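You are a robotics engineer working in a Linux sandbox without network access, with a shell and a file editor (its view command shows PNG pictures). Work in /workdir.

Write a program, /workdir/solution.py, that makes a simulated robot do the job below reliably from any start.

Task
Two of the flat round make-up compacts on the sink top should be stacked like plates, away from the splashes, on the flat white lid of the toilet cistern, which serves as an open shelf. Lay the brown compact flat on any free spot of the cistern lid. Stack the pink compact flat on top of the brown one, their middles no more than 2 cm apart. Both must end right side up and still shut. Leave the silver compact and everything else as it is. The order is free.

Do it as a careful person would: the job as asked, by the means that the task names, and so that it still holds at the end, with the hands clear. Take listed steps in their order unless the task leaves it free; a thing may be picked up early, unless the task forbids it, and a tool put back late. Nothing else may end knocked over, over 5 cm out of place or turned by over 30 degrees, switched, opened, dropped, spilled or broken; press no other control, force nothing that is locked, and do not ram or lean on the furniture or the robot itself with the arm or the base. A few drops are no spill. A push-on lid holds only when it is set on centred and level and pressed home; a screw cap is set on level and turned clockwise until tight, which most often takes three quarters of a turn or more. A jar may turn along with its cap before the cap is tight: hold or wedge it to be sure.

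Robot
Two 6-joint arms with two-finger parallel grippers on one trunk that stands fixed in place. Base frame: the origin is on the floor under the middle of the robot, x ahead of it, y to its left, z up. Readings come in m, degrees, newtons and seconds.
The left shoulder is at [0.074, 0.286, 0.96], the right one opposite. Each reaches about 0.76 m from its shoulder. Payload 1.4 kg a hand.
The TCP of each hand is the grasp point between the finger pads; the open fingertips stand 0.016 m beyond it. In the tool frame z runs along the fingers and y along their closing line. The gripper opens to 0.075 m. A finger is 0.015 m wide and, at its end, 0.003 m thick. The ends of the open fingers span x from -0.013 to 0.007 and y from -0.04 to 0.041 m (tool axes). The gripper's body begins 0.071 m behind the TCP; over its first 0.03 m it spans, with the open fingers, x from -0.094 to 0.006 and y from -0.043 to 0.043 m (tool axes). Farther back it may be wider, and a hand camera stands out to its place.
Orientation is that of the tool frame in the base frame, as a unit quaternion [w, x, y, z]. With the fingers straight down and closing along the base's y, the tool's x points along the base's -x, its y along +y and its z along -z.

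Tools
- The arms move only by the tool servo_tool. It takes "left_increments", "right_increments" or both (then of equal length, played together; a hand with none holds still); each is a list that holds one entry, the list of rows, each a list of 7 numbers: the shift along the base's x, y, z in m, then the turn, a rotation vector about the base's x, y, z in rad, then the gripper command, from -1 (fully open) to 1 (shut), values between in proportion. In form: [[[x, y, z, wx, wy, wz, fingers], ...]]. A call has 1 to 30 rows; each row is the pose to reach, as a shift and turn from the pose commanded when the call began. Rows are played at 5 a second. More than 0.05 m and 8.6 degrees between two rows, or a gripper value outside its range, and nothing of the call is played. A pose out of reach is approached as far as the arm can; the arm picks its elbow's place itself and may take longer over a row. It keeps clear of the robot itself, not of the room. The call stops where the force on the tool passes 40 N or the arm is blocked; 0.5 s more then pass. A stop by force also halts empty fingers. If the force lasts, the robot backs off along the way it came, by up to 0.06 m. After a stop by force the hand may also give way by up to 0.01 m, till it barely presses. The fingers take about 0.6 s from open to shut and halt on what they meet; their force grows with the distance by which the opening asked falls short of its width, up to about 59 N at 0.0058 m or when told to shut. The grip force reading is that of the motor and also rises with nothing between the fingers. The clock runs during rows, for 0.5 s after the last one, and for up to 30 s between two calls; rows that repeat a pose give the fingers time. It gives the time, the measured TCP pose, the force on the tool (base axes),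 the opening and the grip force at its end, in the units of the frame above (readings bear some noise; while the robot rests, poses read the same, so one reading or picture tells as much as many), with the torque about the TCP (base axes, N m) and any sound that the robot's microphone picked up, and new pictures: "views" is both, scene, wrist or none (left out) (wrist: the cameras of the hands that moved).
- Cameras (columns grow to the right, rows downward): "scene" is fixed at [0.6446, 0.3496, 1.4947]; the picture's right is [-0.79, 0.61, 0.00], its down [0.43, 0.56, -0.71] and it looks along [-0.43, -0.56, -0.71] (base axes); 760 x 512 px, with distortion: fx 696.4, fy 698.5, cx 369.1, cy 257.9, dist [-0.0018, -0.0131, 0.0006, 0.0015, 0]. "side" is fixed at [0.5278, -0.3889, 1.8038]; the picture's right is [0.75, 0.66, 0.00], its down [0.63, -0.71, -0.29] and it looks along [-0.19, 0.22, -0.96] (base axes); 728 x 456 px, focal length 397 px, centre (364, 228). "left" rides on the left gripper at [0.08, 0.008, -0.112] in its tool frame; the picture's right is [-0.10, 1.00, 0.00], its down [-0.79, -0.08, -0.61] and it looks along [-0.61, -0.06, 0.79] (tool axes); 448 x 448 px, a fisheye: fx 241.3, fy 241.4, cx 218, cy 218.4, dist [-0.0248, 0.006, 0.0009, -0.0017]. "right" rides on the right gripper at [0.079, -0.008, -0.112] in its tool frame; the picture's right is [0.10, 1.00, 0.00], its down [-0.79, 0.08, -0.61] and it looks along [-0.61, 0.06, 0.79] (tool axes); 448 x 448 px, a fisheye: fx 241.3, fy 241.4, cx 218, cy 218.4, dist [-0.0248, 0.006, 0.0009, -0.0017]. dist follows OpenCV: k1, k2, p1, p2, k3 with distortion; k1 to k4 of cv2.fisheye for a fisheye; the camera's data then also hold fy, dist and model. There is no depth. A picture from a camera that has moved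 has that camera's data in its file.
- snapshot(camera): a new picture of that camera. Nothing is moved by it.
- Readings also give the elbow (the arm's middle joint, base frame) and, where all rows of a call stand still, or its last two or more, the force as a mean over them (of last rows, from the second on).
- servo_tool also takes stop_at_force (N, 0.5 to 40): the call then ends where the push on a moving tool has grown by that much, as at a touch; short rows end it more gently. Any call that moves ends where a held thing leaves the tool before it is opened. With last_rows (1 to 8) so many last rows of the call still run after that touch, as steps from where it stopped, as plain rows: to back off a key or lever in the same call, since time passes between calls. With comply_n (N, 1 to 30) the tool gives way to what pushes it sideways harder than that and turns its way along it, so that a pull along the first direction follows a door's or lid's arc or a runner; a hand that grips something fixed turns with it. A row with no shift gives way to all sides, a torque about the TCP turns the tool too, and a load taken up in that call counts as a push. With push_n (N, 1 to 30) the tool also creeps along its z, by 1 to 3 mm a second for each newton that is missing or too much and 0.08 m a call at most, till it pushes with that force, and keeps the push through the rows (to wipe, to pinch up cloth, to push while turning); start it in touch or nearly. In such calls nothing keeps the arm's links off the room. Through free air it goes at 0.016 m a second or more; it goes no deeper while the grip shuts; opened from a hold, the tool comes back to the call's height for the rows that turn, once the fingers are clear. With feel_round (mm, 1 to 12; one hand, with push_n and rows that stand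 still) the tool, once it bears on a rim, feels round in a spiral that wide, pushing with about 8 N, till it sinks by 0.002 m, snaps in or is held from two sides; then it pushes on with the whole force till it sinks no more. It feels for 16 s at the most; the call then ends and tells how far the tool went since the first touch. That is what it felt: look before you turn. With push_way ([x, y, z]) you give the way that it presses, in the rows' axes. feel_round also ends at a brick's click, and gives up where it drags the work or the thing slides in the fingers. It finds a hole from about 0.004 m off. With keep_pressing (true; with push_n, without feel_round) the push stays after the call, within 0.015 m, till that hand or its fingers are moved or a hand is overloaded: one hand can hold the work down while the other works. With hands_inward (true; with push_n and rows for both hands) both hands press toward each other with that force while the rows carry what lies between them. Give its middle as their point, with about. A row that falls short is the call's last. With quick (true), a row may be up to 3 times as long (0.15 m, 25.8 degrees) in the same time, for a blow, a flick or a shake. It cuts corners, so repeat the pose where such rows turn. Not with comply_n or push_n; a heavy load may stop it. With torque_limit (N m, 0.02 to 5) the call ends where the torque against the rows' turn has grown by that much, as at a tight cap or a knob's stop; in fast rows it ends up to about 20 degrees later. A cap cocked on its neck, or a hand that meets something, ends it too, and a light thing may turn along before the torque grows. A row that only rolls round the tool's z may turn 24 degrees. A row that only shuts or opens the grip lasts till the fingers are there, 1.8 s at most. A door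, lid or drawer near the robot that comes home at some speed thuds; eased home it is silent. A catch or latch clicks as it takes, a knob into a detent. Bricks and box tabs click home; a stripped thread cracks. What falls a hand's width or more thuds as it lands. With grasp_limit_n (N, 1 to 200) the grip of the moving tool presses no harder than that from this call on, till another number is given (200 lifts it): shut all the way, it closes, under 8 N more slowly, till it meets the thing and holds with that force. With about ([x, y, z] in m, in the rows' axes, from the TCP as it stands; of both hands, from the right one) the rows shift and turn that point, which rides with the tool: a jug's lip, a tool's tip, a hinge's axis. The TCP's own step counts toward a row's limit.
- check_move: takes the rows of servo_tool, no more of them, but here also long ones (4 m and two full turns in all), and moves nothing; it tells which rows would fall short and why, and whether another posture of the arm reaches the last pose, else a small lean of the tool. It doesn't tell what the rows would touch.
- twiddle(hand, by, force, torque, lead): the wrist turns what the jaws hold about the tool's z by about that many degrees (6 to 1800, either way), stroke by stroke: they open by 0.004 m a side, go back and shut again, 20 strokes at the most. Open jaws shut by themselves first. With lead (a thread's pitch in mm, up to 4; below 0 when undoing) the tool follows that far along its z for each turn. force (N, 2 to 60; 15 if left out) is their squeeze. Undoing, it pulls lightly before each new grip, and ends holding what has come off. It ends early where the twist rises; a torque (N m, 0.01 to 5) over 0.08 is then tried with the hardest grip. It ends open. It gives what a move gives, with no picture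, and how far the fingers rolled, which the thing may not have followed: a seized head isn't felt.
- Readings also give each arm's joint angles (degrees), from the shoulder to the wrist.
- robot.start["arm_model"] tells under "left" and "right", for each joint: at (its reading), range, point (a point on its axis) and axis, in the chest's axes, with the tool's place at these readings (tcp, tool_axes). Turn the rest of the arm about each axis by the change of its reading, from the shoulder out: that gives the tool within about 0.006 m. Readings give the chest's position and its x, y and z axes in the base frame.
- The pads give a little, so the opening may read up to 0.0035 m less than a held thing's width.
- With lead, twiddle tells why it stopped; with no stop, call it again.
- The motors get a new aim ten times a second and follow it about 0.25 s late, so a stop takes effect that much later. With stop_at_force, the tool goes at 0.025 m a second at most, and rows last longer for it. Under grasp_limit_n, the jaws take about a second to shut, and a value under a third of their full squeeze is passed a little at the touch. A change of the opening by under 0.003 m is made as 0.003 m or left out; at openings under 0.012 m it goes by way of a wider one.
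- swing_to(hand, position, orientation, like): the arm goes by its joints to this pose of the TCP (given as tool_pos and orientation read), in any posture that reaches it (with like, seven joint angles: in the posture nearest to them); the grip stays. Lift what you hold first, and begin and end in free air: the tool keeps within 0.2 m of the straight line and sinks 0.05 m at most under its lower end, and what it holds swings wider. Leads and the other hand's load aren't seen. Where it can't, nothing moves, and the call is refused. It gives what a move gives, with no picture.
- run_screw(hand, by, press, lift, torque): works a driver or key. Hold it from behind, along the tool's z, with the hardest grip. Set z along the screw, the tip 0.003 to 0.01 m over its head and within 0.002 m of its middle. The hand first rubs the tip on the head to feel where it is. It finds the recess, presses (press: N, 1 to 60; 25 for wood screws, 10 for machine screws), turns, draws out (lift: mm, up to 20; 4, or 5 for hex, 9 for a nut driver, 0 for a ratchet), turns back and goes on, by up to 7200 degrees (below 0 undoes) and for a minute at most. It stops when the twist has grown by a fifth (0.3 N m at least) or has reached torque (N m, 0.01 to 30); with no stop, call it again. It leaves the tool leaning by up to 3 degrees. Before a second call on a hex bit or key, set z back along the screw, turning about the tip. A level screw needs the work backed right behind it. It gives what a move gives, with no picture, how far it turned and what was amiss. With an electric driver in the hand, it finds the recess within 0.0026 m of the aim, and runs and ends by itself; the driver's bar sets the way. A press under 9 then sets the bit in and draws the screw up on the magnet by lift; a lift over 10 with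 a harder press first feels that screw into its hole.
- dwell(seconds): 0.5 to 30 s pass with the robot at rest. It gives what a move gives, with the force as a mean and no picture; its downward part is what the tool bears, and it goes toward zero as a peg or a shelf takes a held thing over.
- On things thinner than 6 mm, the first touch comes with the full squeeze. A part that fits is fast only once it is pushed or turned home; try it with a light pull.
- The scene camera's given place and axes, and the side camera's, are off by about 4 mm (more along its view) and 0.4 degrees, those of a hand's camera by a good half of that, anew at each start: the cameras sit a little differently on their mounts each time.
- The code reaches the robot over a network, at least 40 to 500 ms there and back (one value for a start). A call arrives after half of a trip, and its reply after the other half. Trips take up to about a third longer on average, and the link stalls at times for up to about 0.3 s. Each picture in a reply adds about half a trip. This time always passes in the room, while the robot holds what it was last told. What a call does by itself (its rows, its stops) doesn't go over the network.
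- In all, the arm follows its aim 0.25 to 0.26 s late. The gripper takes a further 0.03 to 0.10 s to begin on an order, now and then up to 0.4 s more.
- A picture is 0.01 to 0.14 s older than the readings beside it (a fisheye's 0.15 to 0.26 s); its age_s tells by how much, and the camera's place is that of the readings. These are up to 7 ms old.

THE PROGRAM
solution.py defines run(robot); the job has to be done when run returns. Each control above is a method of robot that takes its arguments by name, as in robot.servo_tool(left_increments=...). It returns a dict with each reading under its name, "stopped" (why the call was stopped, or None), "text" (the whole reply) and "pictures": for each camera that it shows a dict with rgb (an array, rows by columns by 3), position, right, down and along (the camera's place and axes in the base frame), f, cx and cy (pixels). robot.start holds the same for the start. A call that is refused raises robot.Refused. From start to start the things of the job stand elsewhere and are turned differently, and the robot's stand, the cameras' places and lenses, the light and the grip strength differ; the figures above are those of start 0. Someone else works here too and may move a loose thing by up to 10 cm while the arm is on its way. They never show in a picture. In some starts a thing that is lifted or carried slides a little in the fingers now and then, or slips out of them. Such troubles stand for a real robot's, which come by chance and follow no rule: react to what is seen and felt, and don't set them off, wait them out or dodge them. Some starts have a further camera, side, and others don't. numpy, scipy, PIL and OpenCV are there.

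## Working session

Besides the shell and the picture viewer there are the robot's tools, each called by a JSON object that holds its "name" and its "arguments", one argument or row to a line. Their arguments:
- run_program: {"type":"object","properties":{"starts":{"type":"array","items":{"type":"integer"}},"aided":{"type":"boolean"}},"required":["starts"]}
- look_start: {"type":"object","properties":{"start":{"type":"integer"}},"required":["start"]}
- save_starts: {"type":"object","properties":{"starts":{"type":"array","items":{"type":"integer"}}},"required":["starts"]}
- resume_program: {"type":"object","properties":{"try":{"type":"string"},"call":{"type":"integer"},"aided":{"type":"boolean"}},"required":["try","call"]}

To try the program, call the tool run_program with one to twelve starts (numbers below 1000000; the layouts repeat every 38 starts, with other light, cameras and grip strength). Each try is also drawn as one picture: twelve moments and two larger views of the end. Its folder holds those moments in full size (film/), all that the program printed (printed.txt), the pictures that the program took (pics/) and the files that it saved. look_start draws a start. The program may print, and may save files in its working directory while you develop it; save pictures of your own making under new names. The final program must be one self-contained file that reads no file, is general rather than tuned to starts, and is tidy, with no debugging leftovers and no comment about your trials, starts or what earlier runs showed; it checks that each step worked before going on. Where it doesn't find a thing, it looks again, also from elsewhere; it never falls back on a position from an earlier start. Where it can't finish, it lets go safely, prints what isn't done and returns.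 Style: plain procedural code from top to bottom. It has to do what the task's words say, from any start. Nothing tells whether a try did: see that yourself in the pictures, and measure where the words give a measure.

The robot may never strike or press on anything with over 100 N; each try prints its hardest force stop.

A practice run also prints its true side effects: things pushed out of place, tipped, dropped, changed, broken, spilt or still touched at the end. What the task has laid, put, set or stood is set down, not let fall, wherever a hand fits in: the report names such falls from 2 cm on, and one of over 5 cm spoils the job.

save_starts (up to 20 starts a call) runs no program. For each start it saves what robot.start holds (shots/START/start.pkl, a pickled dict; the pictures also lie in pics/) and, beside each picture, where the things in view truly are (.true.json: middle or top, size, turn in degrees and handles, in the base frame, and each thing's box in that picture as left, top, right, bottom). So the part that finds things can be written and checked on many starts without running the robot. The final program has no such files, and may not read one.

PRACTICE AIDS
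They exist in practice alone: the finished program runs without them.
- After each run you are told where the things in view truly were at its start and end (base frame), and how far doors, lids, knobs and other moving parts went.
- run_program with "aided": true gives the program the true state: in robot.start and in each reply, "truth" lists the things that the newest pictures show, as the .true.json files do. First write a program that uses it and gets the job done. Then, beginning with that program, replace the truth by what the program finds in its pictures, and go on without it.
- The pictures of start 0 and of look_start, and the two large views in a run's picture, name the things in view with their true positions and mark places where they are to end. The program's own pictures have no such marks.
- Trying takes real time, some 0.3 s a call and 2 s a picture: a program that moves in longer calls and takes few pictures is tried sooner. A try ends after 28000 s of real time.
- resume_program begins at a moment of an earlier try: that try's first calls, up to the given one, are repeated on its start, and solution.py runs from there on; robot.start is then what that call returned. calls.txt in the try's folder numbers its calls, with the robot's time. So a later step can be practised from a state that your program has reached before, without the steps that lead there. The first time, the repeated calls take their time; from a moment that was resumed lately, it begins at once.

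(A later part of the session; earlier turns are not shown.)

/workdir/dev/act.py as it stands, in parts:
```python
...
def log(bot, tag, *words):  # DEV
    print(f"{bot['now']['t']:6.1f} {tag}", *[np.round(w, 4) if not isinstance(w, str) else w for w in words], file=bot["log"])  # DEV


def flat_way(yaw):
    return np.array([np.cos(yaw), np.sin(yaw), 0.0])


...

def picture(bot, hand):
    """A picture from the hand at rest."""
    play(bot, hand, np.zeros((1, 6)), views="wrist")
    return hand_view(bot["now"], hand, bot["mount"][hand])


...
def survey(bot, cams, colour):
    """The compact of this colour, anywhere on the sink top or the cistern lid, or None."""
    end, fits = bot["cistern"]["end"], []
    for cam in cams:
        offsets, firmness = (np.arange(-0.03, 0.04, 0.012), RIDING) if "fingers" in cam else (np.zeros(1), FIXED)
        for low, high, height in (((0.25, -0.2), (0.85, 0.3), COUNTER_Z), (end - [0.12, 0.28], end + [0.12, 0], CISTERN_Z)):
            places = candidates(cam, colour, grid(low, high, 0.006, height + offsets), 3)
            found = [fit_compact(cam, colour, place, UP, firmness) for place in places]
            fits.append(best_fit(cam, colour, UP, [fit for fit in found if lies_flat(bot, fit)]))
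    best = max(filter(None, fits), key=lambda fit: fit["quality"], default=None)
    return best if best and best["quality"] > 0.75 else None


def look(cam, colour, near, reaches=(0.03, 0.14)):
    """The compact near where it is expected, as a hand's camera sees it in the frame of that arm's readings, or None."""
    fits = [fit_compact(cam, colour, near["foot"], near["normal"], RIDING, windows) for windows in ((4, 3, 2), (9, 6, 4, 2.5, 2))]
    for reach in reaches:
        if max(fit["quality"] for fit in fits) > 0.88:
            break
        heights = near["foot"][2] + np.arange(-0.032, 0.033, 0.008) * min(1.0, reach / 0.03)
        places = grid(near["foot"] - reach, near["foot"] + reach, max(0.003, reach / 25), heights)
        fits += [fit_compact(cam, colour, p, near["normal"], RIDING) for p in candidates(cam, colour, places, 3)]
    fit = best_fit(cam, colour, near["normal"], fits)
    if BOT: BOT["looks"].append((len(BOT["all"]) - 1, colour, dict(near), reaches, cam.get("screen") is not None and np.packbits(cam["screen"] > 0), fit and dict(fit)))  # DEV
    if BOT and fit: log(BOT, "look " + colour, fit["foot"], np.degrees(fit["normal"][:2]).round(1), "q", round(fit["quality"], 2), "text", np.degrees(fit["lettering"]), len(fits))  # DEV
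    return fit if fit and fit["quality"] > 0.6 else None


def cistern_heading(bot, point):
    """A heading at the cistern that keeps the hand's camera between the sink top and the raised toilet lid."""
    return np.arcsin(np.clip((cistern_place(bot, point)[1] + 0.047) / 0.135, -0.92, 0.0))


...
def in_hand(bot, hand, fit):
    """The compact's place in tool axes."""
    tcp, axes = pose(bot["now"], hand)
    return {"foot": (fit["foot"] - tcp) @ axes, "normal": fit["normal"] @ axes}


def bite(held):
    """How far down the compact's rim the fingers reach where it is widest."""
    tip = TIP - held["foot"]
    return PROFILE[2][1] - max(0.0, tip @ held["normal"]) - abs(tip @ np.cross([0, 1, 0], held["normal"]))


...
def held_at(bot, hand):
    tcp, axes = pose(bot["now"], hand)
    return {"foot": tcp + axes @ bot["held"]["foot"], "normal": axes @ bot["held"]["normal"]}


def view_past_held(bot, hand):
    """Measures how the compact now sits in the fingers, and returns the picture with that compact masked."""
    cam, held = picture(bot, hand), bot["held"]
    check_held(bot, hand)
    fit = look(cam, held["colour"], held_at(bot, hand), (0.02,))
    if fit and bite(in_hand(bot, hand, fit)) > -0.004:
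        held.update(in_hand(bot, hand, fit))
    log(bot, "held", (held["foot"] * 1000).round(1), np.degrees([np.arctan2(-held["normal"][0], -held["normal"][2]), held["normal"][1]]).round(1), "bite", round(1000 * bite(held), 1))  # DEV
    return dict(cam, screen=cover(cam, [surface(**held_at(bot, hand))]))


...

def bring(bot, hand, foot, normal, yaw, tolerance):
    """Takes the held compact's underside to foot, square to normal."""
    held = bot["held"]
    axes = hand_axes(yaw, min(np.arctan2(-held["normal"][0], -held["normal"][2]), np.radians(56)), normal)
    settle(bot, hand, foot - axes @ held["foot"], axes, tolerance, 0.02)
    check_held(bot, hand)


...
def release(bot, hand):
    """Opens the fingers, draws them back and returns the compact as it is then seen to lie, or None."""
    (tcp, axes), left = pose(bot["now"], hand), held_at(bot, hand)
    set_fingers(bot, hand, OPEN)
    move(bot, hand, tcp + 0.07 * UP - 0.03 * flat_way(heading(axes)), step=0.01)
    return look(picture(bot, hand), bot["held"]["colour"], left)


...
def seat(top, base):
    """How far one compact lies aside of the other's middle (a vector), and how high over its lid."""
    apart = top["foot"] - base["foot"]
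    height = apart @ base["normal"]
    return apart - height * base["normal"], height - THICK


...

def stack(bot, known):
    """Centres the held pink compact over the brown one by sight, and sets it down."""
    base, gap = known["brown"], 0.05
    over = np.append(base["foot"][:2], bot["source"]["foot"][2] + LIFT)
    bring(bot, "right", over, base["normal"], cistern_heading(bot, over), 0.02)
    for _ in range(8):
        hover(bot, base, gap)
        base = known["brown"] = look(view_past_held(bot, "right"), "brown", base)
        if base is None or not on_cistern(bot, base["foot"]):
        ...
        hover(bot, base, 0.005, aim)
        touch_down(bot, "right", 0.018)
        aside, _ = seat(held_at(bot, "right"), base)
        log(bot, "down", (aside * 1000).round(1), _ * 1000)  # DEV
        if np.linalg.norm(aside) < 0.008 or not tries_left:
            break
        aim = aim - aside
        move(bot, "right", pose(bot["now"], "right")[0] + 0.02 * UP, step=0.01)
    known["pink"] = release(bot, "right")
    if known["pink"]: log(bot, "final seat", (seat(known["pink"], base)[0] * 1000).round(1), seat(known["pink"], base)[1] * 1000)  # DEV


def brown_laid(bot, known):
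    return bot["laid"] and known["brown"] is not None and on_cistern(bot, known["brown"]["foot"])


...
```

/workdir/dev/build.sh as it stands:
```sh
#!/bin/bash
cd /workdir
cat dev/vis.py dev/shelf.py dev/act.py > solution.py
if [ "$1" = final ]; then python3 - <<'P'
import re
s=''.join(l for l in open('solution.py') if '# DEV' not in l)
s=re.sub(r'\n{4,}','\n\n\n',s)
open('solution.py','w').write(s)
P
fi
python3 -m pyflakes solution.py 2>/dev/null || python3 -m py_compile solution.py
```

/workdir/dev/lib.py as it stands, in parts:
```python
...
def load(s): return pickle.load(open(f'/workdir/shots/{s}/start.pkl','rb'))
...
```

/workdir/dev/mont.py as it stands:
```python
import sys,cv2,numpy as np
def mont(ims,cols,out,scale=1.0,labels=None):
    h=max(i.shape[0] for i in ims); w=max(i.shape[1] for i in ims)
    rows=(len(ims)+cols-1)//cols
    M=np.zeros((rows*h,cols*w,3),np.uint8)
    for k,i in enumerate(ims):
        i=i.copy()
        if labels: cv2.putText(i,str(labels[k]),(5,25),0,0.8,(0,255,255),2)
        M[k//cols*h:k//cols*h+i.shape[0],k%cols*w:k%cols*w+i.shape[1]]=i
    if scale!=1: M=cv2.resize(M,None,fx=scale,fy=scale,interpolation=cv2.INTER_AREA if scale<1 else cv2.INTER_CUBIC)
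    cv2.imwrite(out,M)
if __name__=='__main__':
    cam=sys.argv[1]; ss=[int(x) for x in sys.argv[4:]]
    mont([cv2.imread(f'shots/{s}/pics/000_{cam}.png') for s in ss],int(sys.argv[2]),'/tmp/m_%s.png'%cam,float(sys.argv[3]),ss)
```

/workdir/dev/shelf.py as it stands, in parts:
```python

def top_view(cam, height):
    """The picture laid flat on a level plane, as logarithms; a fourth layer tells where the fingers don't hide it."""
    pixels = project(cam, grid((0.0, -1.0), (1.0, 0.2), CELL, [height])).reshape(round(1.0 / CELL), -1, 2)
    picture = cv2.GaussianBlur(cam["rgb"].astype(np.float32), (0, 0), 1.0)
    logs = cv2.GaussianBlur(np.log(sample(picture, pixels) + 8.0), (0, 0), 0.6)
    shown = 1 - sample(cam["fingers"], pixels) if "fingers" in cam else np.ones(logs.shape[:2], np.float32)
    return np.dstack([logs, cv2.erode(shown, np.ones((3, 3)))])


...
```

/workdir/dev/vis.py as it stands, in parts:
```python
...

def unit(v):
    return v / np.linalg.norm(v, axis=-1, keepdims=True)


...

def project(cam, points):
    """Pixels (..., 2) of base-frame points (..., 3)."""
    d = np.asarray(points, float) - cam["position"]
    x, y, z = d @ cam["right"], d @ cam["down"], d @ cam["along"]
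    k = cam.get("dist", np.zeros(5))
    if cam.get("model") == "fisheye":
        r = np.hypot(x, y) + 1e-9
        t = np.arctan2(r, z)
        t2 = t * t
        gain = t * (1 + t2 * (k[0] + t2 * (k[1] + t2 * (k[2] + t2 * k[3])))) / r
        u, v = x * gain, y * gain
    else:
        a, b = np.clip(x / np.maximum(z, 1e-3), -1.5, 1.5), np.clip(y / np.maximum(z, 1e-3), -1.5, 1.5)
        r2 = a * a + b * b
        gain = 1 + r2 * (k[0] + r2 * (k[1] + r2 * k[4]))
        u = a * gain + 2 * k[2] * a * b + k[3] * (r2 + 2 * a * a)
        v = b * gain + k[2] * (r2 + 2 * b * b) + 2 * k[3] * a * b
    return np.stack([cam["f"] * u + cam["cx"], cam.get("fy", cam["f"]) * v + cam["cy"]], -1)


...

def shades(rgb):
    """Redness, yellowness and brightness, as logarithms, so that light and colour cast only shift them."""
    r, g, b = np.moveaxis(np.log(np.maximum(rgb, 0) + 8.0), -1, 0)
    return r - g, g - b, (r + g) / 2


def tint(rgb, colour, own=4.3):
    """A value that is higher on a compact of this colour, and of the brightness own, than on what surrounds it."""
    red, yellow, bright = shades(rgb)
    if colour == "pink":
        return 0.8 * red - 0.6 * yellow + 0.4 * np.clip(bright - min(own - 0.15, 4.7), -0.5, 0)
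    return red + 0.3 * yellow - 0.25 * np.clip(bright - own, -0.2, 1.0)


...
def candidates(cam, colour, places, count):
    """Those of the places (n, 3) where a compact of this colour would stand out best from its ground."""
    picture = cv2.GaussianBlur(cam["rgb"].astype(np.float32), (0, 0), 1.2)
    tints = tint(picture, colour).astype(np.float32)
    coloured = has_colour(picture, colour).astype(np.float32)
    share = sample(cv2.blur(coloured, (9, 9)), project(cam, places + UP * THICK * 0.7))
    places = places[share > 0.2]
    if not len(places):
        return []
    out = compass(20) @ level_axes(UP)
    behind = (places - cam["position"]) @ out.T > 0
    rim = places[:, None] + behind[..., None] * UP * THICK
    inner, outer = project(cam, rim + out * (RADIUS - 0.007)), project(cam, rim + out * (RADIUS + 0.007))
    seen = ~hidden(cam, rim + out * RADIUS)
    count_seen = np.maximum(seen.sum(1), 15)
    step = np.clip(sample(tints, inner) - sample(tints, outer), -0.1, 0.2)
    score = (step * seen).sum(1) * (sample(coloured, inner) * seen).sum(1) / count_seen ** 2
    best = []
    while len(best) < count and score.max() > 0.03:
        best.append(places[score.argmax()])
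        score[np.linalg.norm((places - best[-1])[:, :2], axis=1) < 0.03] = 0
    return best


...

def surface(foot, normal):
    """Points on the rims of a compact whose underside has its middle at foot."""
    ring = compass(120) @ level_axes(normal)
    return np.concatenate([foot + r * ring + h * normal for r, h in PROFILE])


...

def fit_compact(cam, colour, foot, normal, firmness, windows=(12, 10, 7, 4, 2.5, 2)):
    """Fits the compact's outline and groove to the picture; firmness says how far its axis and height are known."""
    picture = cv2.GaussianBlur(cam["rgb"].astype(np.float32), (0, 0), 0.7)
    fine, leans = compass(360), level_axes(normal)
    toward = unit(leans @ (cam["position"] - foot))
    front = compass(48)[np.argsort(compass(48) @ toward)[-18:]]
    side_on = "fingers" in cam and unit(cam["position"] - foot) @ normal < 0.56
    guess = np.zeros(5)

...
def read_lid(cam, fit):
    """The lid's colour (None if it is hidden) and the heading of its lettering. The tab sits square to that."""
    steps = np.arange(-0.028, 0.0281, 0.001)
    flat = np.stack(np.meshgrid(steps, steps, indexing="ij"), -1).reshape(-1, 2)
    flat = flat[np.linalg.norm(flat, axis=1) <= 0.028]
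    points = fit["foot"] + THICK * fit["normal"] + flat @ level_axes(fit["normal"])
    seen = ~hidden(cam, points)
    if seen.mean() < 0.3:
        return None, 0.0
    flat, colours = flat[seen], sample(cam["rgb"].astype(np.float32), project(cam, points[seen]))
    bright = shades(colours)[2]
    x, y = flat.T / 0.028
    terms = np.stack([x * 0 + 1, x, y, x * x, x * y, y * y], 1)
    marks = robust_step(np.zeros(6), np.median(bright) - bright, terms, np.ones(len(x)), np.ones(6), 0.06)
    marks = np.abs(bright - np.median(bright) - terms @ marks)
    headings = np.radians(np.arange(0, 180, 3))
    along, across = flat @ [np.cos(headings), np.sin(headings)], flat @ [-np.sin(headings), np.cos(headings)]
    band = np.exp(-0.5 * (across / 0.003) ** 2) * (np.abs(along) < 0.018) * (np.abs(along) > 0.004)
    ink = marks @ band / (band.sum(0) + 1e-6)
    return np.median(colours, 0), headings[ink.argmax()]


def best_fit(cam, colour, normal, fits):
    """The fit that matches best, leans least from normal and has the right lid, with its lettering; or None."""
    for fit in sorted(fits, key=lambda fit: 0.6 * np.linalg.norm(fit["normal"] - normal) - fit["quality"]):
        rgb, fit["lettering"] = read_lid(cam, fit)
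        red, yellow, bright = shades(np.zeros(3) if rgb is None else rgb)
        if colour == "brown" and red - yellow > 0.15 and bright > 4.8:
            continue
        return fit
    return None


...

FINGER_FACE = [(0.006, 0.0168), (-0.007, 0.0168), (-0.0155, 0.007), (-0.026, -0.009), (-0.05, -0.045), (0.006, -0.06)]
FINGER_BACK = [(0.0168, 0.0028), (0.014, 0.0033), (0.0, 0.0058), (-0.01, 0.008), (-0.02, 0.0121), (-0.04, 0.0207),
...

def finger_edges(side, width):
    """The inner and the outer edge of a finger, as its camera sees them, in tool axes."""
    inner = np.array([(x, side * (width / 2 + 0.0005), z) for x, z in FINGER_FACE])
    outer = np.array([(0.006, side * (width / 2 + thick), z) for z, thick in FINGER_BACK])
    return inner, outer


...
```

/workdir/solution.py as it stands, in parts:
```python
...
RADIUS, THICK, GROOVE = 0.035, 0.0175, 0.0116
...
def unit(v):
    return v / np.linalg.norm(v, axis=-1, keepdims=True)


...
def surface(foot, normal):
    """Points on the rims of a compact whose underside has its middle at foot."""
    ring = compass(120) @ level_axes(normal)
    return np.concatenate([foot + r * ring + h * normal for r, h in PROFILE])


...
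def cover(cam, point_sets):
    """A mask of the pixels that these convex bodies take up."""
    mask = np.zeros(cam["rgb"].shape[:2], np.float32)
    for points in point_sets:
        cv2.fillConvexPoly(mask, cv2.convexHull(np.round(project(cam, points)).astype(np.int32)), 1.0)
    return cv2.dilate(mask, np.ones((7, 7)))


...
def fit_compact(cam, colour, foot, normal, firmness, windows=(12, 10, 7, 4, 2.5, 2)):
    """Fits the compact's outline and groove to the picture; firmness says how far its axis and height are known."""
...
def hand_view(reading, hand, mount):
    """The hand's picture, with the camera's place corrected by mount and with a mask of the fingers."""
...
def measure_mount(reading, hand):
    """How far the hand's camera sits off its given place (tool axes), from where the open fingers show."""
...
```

View /workdir/runs/015_start30/film.png

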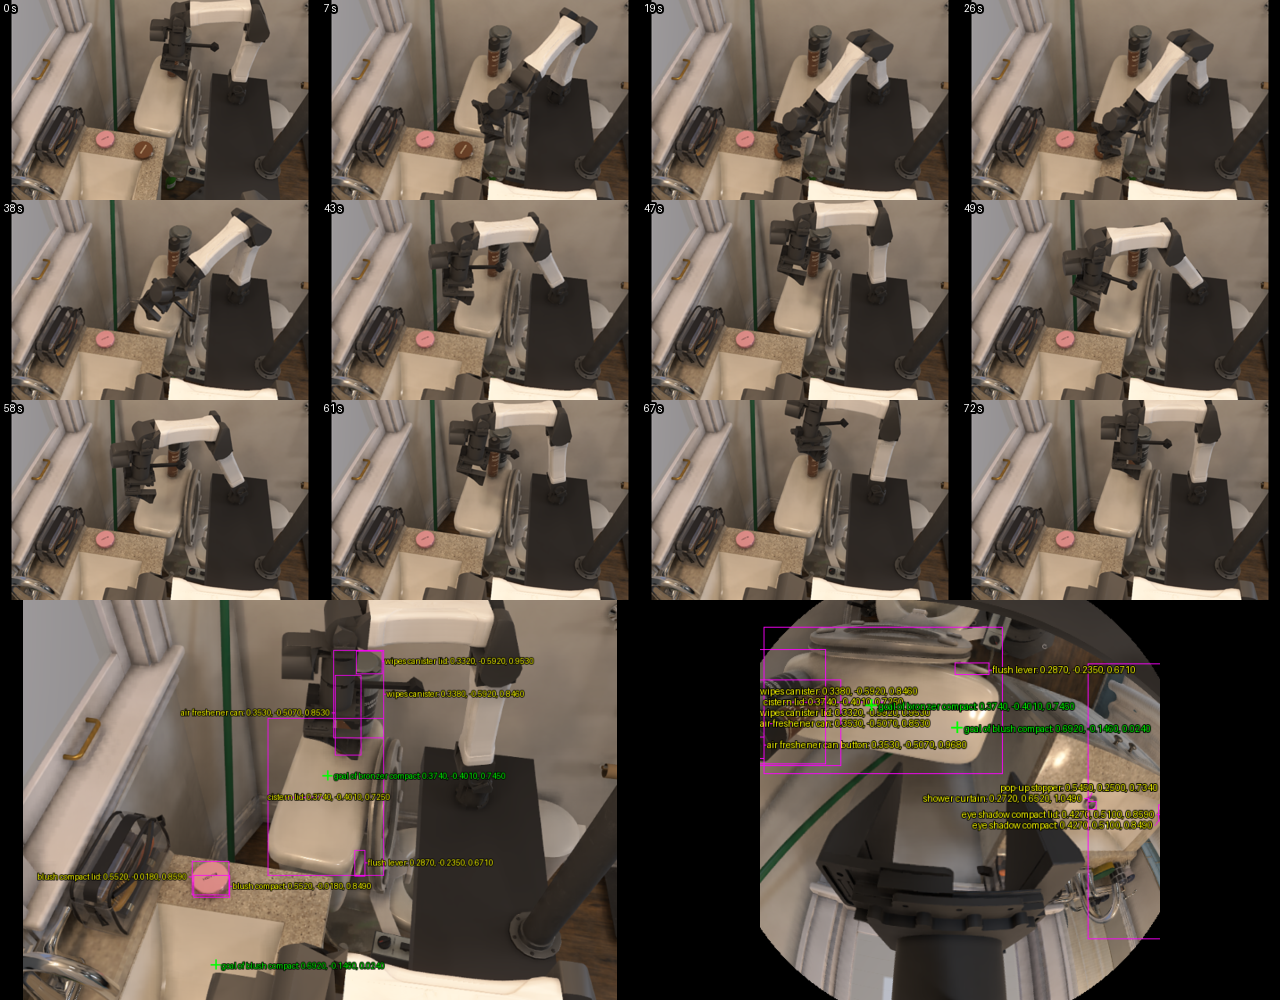

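```bash
cd /workdir && grep -n "" runs/015_start2/log.txt | sed -n '/seat/,$p' | head -60; cat dev/rv.py | head -30
```

```text
99:  86.6 seat [-0.   1.5  0.1] 58.6123
100:  88.3   [54] right [ 0.4462 -0.2731  0.8045] F [ 0.1 -1.   2.7] w 0.0663 54.0 
101:  89.1   [55] right [ 0.4462 -0.2731  0.8045] F [ 0.4 -1.4  2.7] w 0.0663 53.8 
102:  89.1 look pink [ 0.4599 -0.2779  0.7731] [-1.  -2.9] q 0.76 text 48.0 4
103:  89.1 held [ 6.7 -0.  19.1] [43.6 -0.3] bite 12.3
104:  89.1 look brown [ 0.4509 -0.2744  0.7519] [-2.5 -5.5] q 0.84 text 165.0 8
105:  89.1 seat [5.3 1.9 0.4] 16.8002
106:  90.6   [56] right [ 0.4461 -0.2739  0.8028] F [0.1 0.9 2.2] w 0.0663 54.3 
107:  91.8   [57] right [ 0.4457 -0.2742  0.8021] F [-0.1  1.2  8.9] w 0.0663 53.7 
108:  93.0   [58] right [ 0.445  -0.2744  0.8012] F [-1.1  1.4  9.9] w 0.0663 53.8 
109:  94.8   [59] right [ 0.4439 -0.2742  0.8018] F [-0.4  0.9  8.7] w 0.0663 53.9 
110:  94.8 down [3.2 0.8 0.2] 14.3793
111:  96.7   [60] right [ 0.4186 -0.2749  0.7826] F [-0.5  0.7  3.4] w 0.0749 0.0 
112:  99.7   [61] right [ 0.4058 -0.2618  0.8573] F [ 0.  -0.3 -1.9] w 0.0749 0.1 
113: 100.5   [62] right [ 0.4058 -0.2618  0.8574] F [-0.1 -2.6 -1.7] w 0.0749 0.0 
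114: 100.5 look pink [ 0.4625 -0.2829  0.7711] [-5.1 -4.7] q 0.97 text 60.0 2
115: 100.5 final seat [12.4 -6.7 -0.1] 1.9864
116: 100.5 advance pink [ 0.4625 -0.2829  0.7711] right [0.0167 0.    ]
117: 102.7   [63] right [ 0.4082 -0.2609  0.9575] F [ 0.5 -1.3 -2.9] w 0.0749 0.0 
118: 104.1   [64] right [ 0.3802 -0.2461  0.9653] F [ 1.9 -0.5 -0.2] w 0.0749 0.0 
119: 105.9   [65] right [ 0.3714 -0.2546  0.8759] F [-0.7  0.8  2.2] w 0.0749 0.1 
120: 106.6   [66] right [ 0.3714 -0.2547  0.8758] F [-0.7  0.8  2.4] w 0.0749 0.1 
121: 106.6 look pink [ 0.4613 -0.2813  0.7757] [-4.1 -5.1] q 0.88 text 60.0 8
122: 106.6 off 0.12 [ 4.5 -0.8  4.5] tips [87.8 87.5] bite -154.1
123: 106.6 plan [-22.8193  44.    ] 0.0 text 60.0
124: 108.7   [67] right [ 0.4066 -0.2693  0.8291] F [-3.4  0.6  1.1] w 0.0749 0.1 
125: 109.4   [68] right [ 0.4067 -0.2693  0.8291] F [-3.7  0.7  1.6] w 0.0749 0.0 
126: 109.4 look pink [ 0.4579 -0.2868  0.7748] [-3.7 -5.2] q 0.82 text 60.0 8
127: 109.4 off 0.06 [-3.7  1.7 -3.8] tips [39.6 39.2] bite -69.3
128: 111.2   [69] right [ 0.4337 -0.2772  0.8087] F [-3.5 -0.4  1.2] w 0.0749 0.1 
129: 112.0   [70] right [ 0.4337 -0.2772  0.8087] F [-2.7  1.   2.1] w 0.0749 0.1 
130: 112.0 look pink [ 0.4574 -0.2893  0.7728] [-3.4 -4.4] q 0.79 text 60.0 7
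131: 112.0 off 0.025 [-1.   5.7  2. ] tips [19.4 20.5] bite -22.8
132: 113.4   [71] right [ 0.4364 -0.2828  0.8088] F [-0.6  0.3  2.5] w 0.0749 0.0 
133: 114.6   [72] right [ 0.4348 -0.2824  0.8065] F [-1.1 -0.2  2.4] w 0.0749 0.1 
134: 115.3   [73] right [ 0.4348 -0.2824  0.8065] F [-1.4 -0.2  1.7] w 0.0749 0.0 
135: 115.3 look pink [ 0.4573 -0.2882  0.7732] [-3.4 -4.4] q 0.83 text 63.0 8
136: 115.3 off 0.025 [ 2.7  0.1 -0.1] tips [17.7 17.9] bite -17.0
137: 117.2   [74] right [ 0.4454 -0.2861  0.7889] F [-2.2 -0.3  2.8] w 0.0749 0.0 
138: 118.3   [75] right [ 0.4492 -0.2858  0.7914] F [-0.8  1.5  1.5] w 0.0749 0.1 
139: 119.1   [76] right [ 0.4492 -0.2859  0.7914] F [-1.8  1.1  1.2] w 0.0749 0.0 
140: 119.1 look pink [ 0.458  -0.2906  0.772 ] [-3.3 -3.9] q 0.82 text 57.0 8
141: 119.1 off 0.002 [-0.7  2.7  1.8] tips [2.8 3.7] bite 10.2
142: 120.5   [77] right [ 0.4489 -0.2897  0.7898] F [-2.1  0.9  1.8] w 0.0749 0.0 
143: 121.3   [78] right [ 0.4489 -0.2897  0.7897] F [-2.5  0.5  1.2] w 0.0749 0.0 
144: 121.3 look pink [ 0.4576 -0.2905  0.7723] [-3.5 -4.4] q 0.81 text 66.0 8
145: 121.3 off 0.002 [ 0.9 -1.1  0.1] tips [1.9 1.2] bite 13.5
146: 123.8   [79] right [ 0.449  -0.2898  0.7897] F [-1.9  0.7  1.9] w 0.0683 54.3 
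147: 125.5   [80] right [ 0.4427 -0.2903  0.8133] F [ 0.7  0.  -1.9] w 0.0683 53.9 
148: 126.3   [81] right [ 0.4428 -0.2904  0.8134] F [ 0.7  0.5 -3.2] w 0.0683 54.3 
149: 126.3 look pink [ 0.4491 -0.2915  0.7957] [-1.4 -3.9] q 0.87 text 66.0 4
150: 126.3 held [ 7.8  0.2 17.1] [44.2 -0.3] bite 12.9
151: 127.8   [82] right [ 0.4442 -0.2736  0.8252] F [-0.7 -1.2 -3.3] w 0.0683 54.4 
152: 128.9   [83] right [ 0.4433 -0.2773  0.8384] F [ 0.6  1.6 -2.1] w 0.0683 54.5 
153: 129.7   [84] right [ 0.4434 -0.2774  0.8384] F [ 0.1 -0.1 -2.9] w 0.0683 53.8 
154: 129.7 look pink [ 0.4496 -0.2787  0.8206] [-3.3 -5.7] q 0.87 text 69.0 4
155: 129.7 held [ 8.1 -0.  17.1] [44.  -0.5] bite 12.5
156: 129.7 look brown [ 0.4574 -0.2812  0.7521] [-4.  -4.2] q 0.94 text 39.0 2
157: 129.7 seat [-3.   7.4  0.3] 51.0156
158: 131.2   [85] right [ 0.4518 -0.282   0.8103] F [-1.5 -0.1  1.6] w 0.0683 54.1 
import sys,pickle,numpy as np,cv2
sys.path.insert(0,'/workdir/dev'); sys.path.insert(0,'/workdir')
from mont import mont
import solution as S
_c={}
def L(run):
    if run not in _c:
        _c.clear()
        a=pickle.load(open(f'/workdir/runs/{run}/log.pkl','rb'))
        _c[run]=(a,{h:S.measure_mount(a[0],h) for h in ('left','right')})
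    return _c[run]
def at_t(run,t,hand='right'):
    a,m=L(run); c=[r for r in a if hand in r.get('pictures',{})]
    r=min(c,key=lambda r:abs(r['t']-t)); return S.hand_view(r,hand,m[hand]),r
def crop(cam,box=(110,90,330,310),z=2,fits=(),gamma=0.8):
    im=np.ascontiguousarray(cam['rgb'][box[1]:box[3],box[0]:box[2],::-1])
    im=(255*(cv2.resize(im,None,fx=z,fy=z,interpolation=cv2.INTER_CUBIC)/255.)**gamma).astype(np.uint8)
    for f in fits:
        if f is None: continue
        p=S.outline(cam,f['foot'],f['normal'],S.compass(90))[0]
        for q in (p-box[:2]+.5)*z: cv2.circle(im,tuple(np.round(q).astype(int)),1,(0,255,0),-1)
    return np.ascontiguousarray(im[::-1,::-1])
if __name__=='__main__':
    ims=[];lab=[]
    for a in sys.argv[2:]:
        run,ts=a.split(':')
        for t in ts.split(','):
            h='left' if t[0]=='L' else 'right'
            ims.append(crop(at_t(run,float(t.lstrip('L')),h)[0],(100,60,340,300),1.5)); lab.append(run[-8:]+' '+t)
    mont(ims,int(sys.argv[1]),'/tmp/m.png',1,lab)
```

```bash
cd /workdir && sed -n '78,100p' runs/015_start2/log.txt; python3 dev/rv.py 4 015_start2:73,77.5,81,86.6,89.1,100.5,126.3,129.7
```

```text
  69.1 look pink [ 0.6516 -0.0273  0.8625] [-2.3 -6.2] q 0.88 text 114.0 8
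  69.1 off 0.002 [-0.2  0.3  1.1] tips [2.3 2.9] bite 11.5
  70.5   [44] right [ 0.6423 -0.0333  0.8801] F [-3.4 -1.8  0.1] w 0.0749 0.0 
  71.3   [45] right [ 0.6423 -0.0333  0.8801] F [-2.9 -3.1  0.3] w 0.0749 0.0 
  71.3 look pink [ 0.6505 -0.0263  0.8625] [-2.  -6.5] q 0.82 text 123.0 8
  71.3 off 0.002 [-0.3 -1.4  0.9] tips [2.6 2. ] bite 11.6
  73.7   [46] right [ 0.6422 -0.0329  0.8801] F [-3.2 -1.5  0.4] w 0.0675 54.3 
  75.5   [47] right [ 0.6405 -0.0345  0.9072] F [-3.3 -0.1 -0.6] w 0.0675 53.9 
  76.2   [48] right [ 0.6405 -0.0345  0.9072] F [-1.8 -1.3 -0.3] w 0.0675 54.3 
  76.2 look pink [ 0.6486 -0.0293  0.8894] [-1.6 -5.9] q 0.84 text 99.0 3
  76.2 held [ 6.7 -0.  19.1] [43.6 -0.3] bite 12.3
  79.5   [49] right [ 0.4414 -0.0208  0.9082] F [ 2.3  1.7 -1.2] w 0.0663 53.8 
  80.3   [50] right [ 0.4413 -0.0208  0.9083] F [ 2.   1.4 -1.2] w 0.0663 53.9 
  80.3 look pink [ 0.4561 -0.0201  0.8777] [-2. -1.] q 0.93 text 69.0 5
  80.3 held [ 6.7 -0.  19.1] [43.6 -0.3] bite 12.3
  84.1   [51] right [ 0.444  -0.268   0.9193] F [ 3.3  0.6 -0.3] w 0.0663 54.1 
  85.8   [52] right [ 0.4429 -0.2762  0.8464] F [-0.6  0.8  2. ] w 0.0663 54.1 
  86.6   [53] right [ 0.4428 -0.2762  0.8463] F [1.  1.1 1.1] w 0.0663 54.5 
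  86.6 look pink [ 0.4553 -0.2796  0.8151] [-0.3 -3.8] q 0.84 text 45.0 4
  86.6 held [ 6.7 -0.  19.1] [43.6 -0.3] bite 12.3
  86.6 look brown [ 0.4565 -0.2744  0.7522] [-3.9 -4. ] q 0.94 text 30.0 2
  86.6 seat [-0.   1.5  0.1] 58.6123
  88.3   [54] right [ 0.4462 -0.2731  0.8045] F [ 0.1 -1.   2.7] w 0.0663 54.0 
```

View /tmp/m.png

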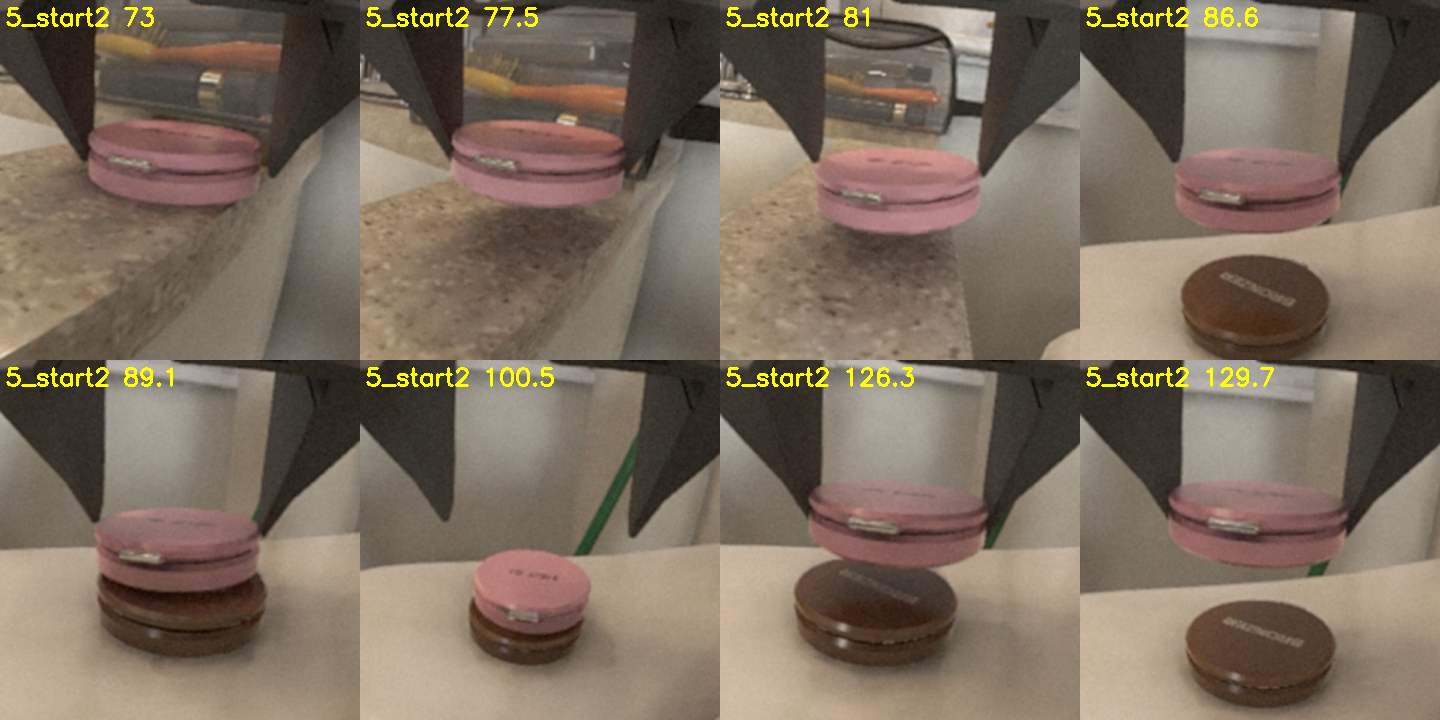

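```bash
cd /workdir && ls runs/015_start2 runs/015_start2/film | head -50; python3 - <<'E'
s=open('dev/act.py').read()
old='''    fit = look(cam, held["colour"], held_at(bot, hand), (0.02,))
    if fit and bite(in_hand(bot, hand, fit)) > -0.004:
'''
new='''    fit = look(cam, held["colour"], held_at(bot, hand), (0.02,))
    if fit and np.linalg.norm(fit["foot"] - held_at(bot, hand)["foot"]) < 0.03:
'''
assert old in s
open('dev/act.py','w').write(s.replace(old,new))
E
dev/build.sh
cat > dev/t22.py <<'E'
import sys,pickle,glob; sys.path.insert(0,'.')
from solution import *
for r in sys.argv[1:]:
    A=pickle.load(open(r+'/log.pkl','rb')); K=pickle.load(open(r+'/looks.pkl','rb'))
    mount=measure_mount(A[0],'right')
    if K[-1][1]!='pink' or not K[-1][5]: continue
    i,_,_,_,_,pink=K[-1]
    base=[k[5] for k in K if k[1]=='brown'][-1]
    cam=hand_view(A[i],'right',mount)
    cam=dict(cam,screen=cover(cam,[surface(pink['foot'],pink['normal'])]))
    out=f"{r[5:]:13} old {(seat(pink,base)[0]*1000).round(1)[:2]} h{seat(pink,base)[1]*1000:.1f} view {unit(cam['position']-pink['foot'])@pink['normal']:.2f}"
    under=pink['foot']-THICK*pink['normal']
    for firm in (np.array([0,0,2,2,2]),):
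      for st in (under,base['foot']+pink['normal']*((under-base['foot'])@pink['normal'])):
        f=fit_compact(cam,'brown',st,pink['normal'],firm,(9,6,4,2.5,2))
        out+=f" | {(seat(pink,f)[0]*1000).round(1)[:2]} h{seat(pink,f)[1]*1000:.1f} q{f['quality']:.2f}"
    print(out)
E
python3 dev/t22.py runs/015* runs/014* runs/013* runs/011*
```

```text
runs/015_start2:
calls.txt
film
film.png
log.pkl
log.txt
looks.pkl
pics
printed.txt
solution.py

runs/015_start2/film:
00_0s.png
01_13s.png
02_30s.png
03_42s.png
04_53s.png
05_65s.png
06_84s.png
07_95s.png
08_106s.png
09_118s.png
10_141s.png
11_150s.png
015_start2    old [4.  1.8] h2.5 view 0.51 | [ 1.8 -2. ] h0.2 q0.66 | [ 1.4 -1.7] h0.6 q0.64
015_start29   old [ 1.1 -0.8] h4.1 view 0.48 | [ 1.1 -2.2] h-0.0 q0.68 | [ 1.1 -2.2] h0.0 q0.68
015_start32   old [ 3.1 -2.1] h3.1 view 0.50 | [ 0.2 -0.8] h0.1 q0.72 | [-0.1 -1. ] h0.1 q0.67
015_start35   old [-2.8 -3. ] h1.5 view 0.49 | [-0.5 -1.8] h0.1 q0.70 | [-0.6 -1.7] h0.2 q0.70
015_start36   old [ 0.5 -3.2] h3.5 view 0.49 | [ 1.  -4.2] h0.1 q0.65 | [ 0.9 -4.2] h0.1 q0.65
015_start37   old [-0.6 -4. ] h1.3 view 0.49 | [ 1.4 -3.4] h-0.0 q0.74 | [ 1.2 -3.3] h0.2 q0.72
015_start4    old [-2.9 -3.5] h2.6 view 0.48 | [-2.1 -5.6] h0.2 q0.67 | [-2.1 -5.6] h0.2 q0.67
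014_start26   old [-1.5 -1.3] h2.1 view 0.49 | [ 2.3 -2.5] h0.2 q0.70 | [ 2.2 -2.5] h0.2 q0.70
014_start27   old [-1.9 -4.7] h2.3 view 0.48 | [ 1.7 -2.1] h0.1 q0.78 | [ 1.4 -2. ] h0.4 q0.75
014_start28   old [ 1.8 -1.8] h2.9 view 0.47 | [ 2.2 -3.2] h0.0 q0.74 | [ 2.1 -3.3] h0.0 q0.74
014_start33   old [-1.  -2.2] h1.4 view 0.43 | [ 0.8 -1.3] h0.1 q0.79 | [ 0.7 -1.3] h0.2 q0.79
014_start34   old [ 2.3 -1.6] h2.8 view 0.46 | [ 2.5 -4.6] h0.1 q0.80 | [ 2.4 -4.6] h0.1 q0.80
013_start20   old [0.7 1.2] h2.8 view 0.53 | [ 1.1 -1.9] h0.2 q0.64 | [ 1.  -1.9] h0.2 q0.64
013_start23   old [-1.3 -2. ] h0.8 view 0.41 | [ 2.3 -1.6] h0.1 q0.88 | [ 2.1 -1.5] h0.2 q0.89
013_start24   old [5.4 4.7] h3.5 view 0.48 | [ 3.2 -1.1] h0.0 q0.68 | [ 2.6 -0.7] h0.7 q0.68
013_start25   old [0.5 1.2] h2.5 view 0.46 | [ 0.8 -0.6] h0.1 q0.80 | [ 0.8 -0.6] h0.1 q0.80
011_start11   old [0.1 0.4] h1.1 view 0.50 | [ 0.2 -2.2] h0.2 q0.78 | [ 0.2 -2.2] h0.3 q0.78
011_start12   old [-0.5 -2.3] h2.2 view 0.47 | [-0.1 -5.1] h0.0 q0.75 | [-0.2 -5.1] h0.1 q0.75
011_start13   old [-2.1 -2.5] h1.0 view 0.50 | [ 0.6 -0.4] h0.1 q0.59 | [ 0.5 -0.4] h0.3 q0.59
011_start14   old [ 2.2 -0.5] h3.5 view 0.50 | [ 0.2 -2.6] h0.1 q0.64 | [ 0.1 -2.6] h0.1 q0.64
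011_start15   old [-0.6  0.2] h2.3 view 0.49 | [ 0.2 -4.6] h0.2 q0.60 | [ 0.2 -4.6] h0.2 q0.60
011_start16   old [-1.1 -2.4] h1.1 view 0.44 | [ 0.2 -2.4] h0.1 q0.81 | [ 0.1 -2.4] h0.2 q0.81
```

```bash
cd /workdir && python3 - <<'E'
s=open('dev/act.py').read()
old='''    known["pink"] = release(bot, "right")
    if known["pink"]: log(bot, "final seat", (seat(known["pink"], base)[0] * 1000).round(1), seat(known["pink"], base)[1] * 1000)  # DEV
'''
new='''    known["pink"] = release(bot, "right")
    if known["pink"]:
        known["brown"] = see_beneath(bot, known["pink"], base)
        log(bot, "final seat", (seat(known["pink"], known["brown"])[0] * 1000).round(1), seat(known["pink"], known["brown"])[1] * 1000, known["brown"]["quality"])  # DEV
'''
assert old in s; s=s.replace(old,new)
s=s.replace('''def stack(bot, known):''','''def see_beneath(bot, top, base):
    """The brown compact by the rim that shows under the pink one in the newest picture, else as it was last seen."""
    cam = hand_view(bot["now"], "right", bot["mount"]["right"])
    cam["screen"] = cover(cam, [surface(top["foot"], top["normal"])])
    fit = fit_compact(cam, "brown", top["foot"] - THICK * top["normal"], top["normal"], FIXED, MEDIUM)
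    shows = fit["quality"] > 0.5 and np.linalg.norm(fit["foot"] - base["foot"]) < 0.025
    return dict(base, **fit) if shows else base


def stack(bot, known):''')
s=s.replace('''    """The compact near where it is expected, as a hand's camera sees it in the frame of that arm's readings, or None."""
    fits = [fit_compact(cam, colour, near["foot"], near["normal"], RIDING, windows) for windows in ((4, 3, 2), (9, 6, 4, 2.5, 2))]''','''    """The compact near where it is expected, as a hand's camera sees it in its arm's own readings, or None."""
    fits = [fit_compact(cam, colour, near["foot"], near["normal"], RIDING, windows) for windows in (NARROW, MEDIUM)]''')
s=s.replace('''    end, fits = bot["cistern"]["end"], []
''','''    end, fits = bot["cistern"]["end"], []
    regions = [((0.25, -0.2), (0.85, 0.3), COUNTER_Z), (end - [0.12, 0.28], end + [0.12, 0.0], CISTERN_Z)]
''').replace('''        for low, high, height in (((0.25, -0.2), (0.85, 0.3), COUNTER_Z), (end - [0.12, 0.28], end + [0.12, 0], CISTERN_Z)):
''','''        for low, high, height in regions:
''')
s=s.replace('''def flat_way(yaw):''','''# Moving the arms

def flat_way(yaw):''').replace('''def picture(bot, hand):''','''# Looking for the compacts

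def picture(bot, hand):''').replace('''def cistern_heading(bot, point):''','''# Taking a compact

def cistern_heading(bot, point):''').replace('''def bring(bot, hand, foot''','''# Carrying and setting down

def bring(bot, hand, foot''').replace('''def brown_laid(bot, known):''','''# The job

def brown_laid(bot, known):''')
open('dev/act.py','w').write(s)

v=open('dev/vis.py').read()
head=v[:v.index('def unit(v):')]
newhead='''"""Lays the brown compact on the cistern lid and stacks the pink one on it.

A compact is described by its "foot" (the middle of its underside) and its "normal" (its axis). The arms' readings are
only good to some millimetres and degrees, so every grasp and set-down is steered by the hand's own camera.
"""
import cv2
import numpy as np
from scipy.spatial.transform import Rotation

UP = np.array([0.0, 0.0, 1.0])

# A compact's sizes, its side view as (radius, height), and the furniture's sizes.
RADIUS, THICK, GROOVE = 0.035, 0.0175, 0.0116
PROFILE = [(0.034, 0.0), (0.035, 0.001), (0.035, 0.0155), (0.0333, 0.0175)]
COUNTER_Z, CISTERN_Z, CISTERN_WIDTH = 0.844, 0.745, 0.216

# How firmly a fit keeps its x, y, z and two leans in a fixed and in a riding camera, and its search windows in pixels.
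FIXED, RIDING = np.array([0, 0, 2, 2, 2]), np.array([0, 0, 0, 0.2, 0.2])
WIDE, MEDIUM, NARROW = (12, 10, 7, 4, 2.5, 2), (9, 6, 4, 2.5, 2), (4, 3, 2)
CELL = 0.005

# The fingers in tool axes: their lowest corner, their face as (x, z) and their back as (z, thickness).
TIP = np.array([0.006, 0.0, 0.0168])
FINGER_FACE = [(0.006, 0.0168), (-0.007, 0.0168), (-0.0155, 0.007), (-0.026, -0.009), (-0.05, -0.045), (0.006, -0.06)]
FINGER_BACK = [(0.0168, 0.0028), (0.014, 0.0033), (0.0, 0.0058), (-0.01, 0.008), (-0.02, 0.0121), (-0.04, 0.0207),
               (-0.06, 0.026)]
OPEN, SHUT, SQUEEZE = -1.0, 1.0, 50

# The arms: where they wait and look from, their headings in degrees, and the stages of an approach.
SHOULDER = {"left": np.array([0.06, 0.3, 0.96]), "right": np.array([0.06, -0.3, 0.96])}
REST = {"left": np.array([0.27, 0.3, 1.04]), "right": np.array([0.31, -0.22, 1.04])}
LOOKOUTS = [((0.42, -0.1, 1.03), 20), ((0.36, -0.22, 1.04), 0), ((0.46, -0.03, 1.0), -15), ((0.33, -0.33, 1.06), 25)]
HEADINGS = {"left": (-40, 15), "right": (-25, 60)}
GAPS = (0.12, 0.06, 0.025, 0.025, 0.002, 0.002, 0.002, 0.002)
TRAVEL_Z, LIFT = 0.96, 0.035


# Geometry and cameras

'''
v=v.replace(head,newhead)
i=v.index('FINGER_FACE = ',len(newhead)); j=v.index('def finger_edges')
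v=v[:i]+'# Seeing the fingers\n\n'+v[j:]
v=v.replace("windows=(12, 10, 7, 4, 2.5, 2)","windows=WIDE")
# group the helpers
def cut(name,nxt):
    global v
    i=v.index('def '+name+'('); j=v.index(nxt,i)
    t=v[i:j]; v=v[:i]+v[j:]; return t
la=cut('level_axes','def surface(')
gr=cut('grid','# Seeing the fingers')
v=v.replace('def project(cam',la+gr+'def project(cam')
v=v.replace('def shades(rgb):','# Seeing a compact\n\ndef shades(rgb):')
v=v.replace('''        red, yellow, bright = shades(np.zeros(3) if rgb is None else rgb)
        if colour == "brown" and red - yellow > 0.15 and bright > 4.8:
            continue
        return fit
''','''        red, yellow, bright = shades(rgb)
        pink_lid = red - yellow > 0.15 and bright > 4.8
        if colour == "pink" or not pink_lid:
            return fit
''').replace('''        return None, 0.0
''','''        return np.zeros(3), 0.0
''').replace("(None if it is hidden)","(black if it is hidden)")
open('dev/vis.py','w').write(v)
h=open('dev/shelf.py').read()
h=h.replace('def top_view(','# Seeing the cistern lid\n\ndef top_view(',1)
open('dev/shelf.py','w').write(h)
E
dev/build.sh final; awk 'length>120{print FILENAME": "FNR": "length}' solution.py; grep -n "BOT\|log(\|pickle\|DEV" solution.py; wc -l solution.py; sed -n '/^# Moving the arms/,$p' solution.py | grep -v '^$' | wc -l; sed -n '30,75p' solution.py; grep -n -B3 -A2 '^# ' solution.py | sed -n '30,200p' | grep -c .
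```

```text
96:    r, g, b = np.moveaxis(np.log(np.maximum(rgb, 0) + 8.0), -1, 0)
352:    logs = cv2.GaussianBlur(np.log(sample(picture, pixels) + 8.0), (0, 0), 0.6)
862 solution.py
360
SHOULDER = {"left": np.array([0.06, 0.3, 0.96]), "right": np.array([0.06, -0.3, 0.96])}
REST = {"left": np.array([0.27, 0.3, 1.04]), "right": np.array([0.31, -0.22, 1.04])}
LOOKOUTS = [((0.42, -0.1, 1.03), 20), ((0.36, -0.22, 1.04), 0), ((0.46, -0.03, 1.0), -15), ((0.33, -0.33, 1.06), 25)]
HEADINGS = {"left": (-40, 15), "right": (-25, 60)}
GAPS = (0.12, 0.06, 0.025, 0.025, 0.002, 0.002, 0.002, 0.002)
TRAVEL_Z, LIFT = 0.96, 0.035


# Geometry and cameras

def unit(v):
    return v / np.linalg.norm(v, axis=-1, keepdims=True)


def compass(count):
    turn = np.linspace(0, 2 * np.pi, count, endpoint=False)
    return np.stack([np.cos(turn), np.sin(turn)], 1)


def plan_axes(yaw):
    return np.array([[np.cos(yaw), np.sin(yaw)], [-np.sin(yaw), np.cos(yaw)]])


def level_axes(normal):
    """Two axes in the plane with this normal, close to the base's x and y."""
    second = unit(np.cross(normal, [1.0, 0.0, 0.0]))
    return np.stack([np.cross(second, normal), second])


def grid(low, high, step, heights):
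    axes = np.arange(low[0], high[0], step), np.arange(low[1], high[1], step), heights
    return np.stack(np.meshgrid(*axes, indexing="ij"), -1).reshape(-1, 3)


def project(cam, points):
    """Pixels (..., 2) of base-frame points (..., 3)."""
    d = np.asarray(points, float) - cam["position"]
    x, y, z = d @ cam["right"], d @ cam["down"], d @ cam["along"]
    k = cam.get("dist", np.zeros(5))
    if cam.get("model") == "fisheye":
        r = np.hypot(x, y) + 1e-9
        t = np.arctan2(r, z)
        t2 = t * t
        gain = t * (1 + t2 * (k[0] + t2 * (k[1] + t2 * (k[2] + t2 * k[3])))) / r
        u, v = x * gain, y * gain
    else:
57
```

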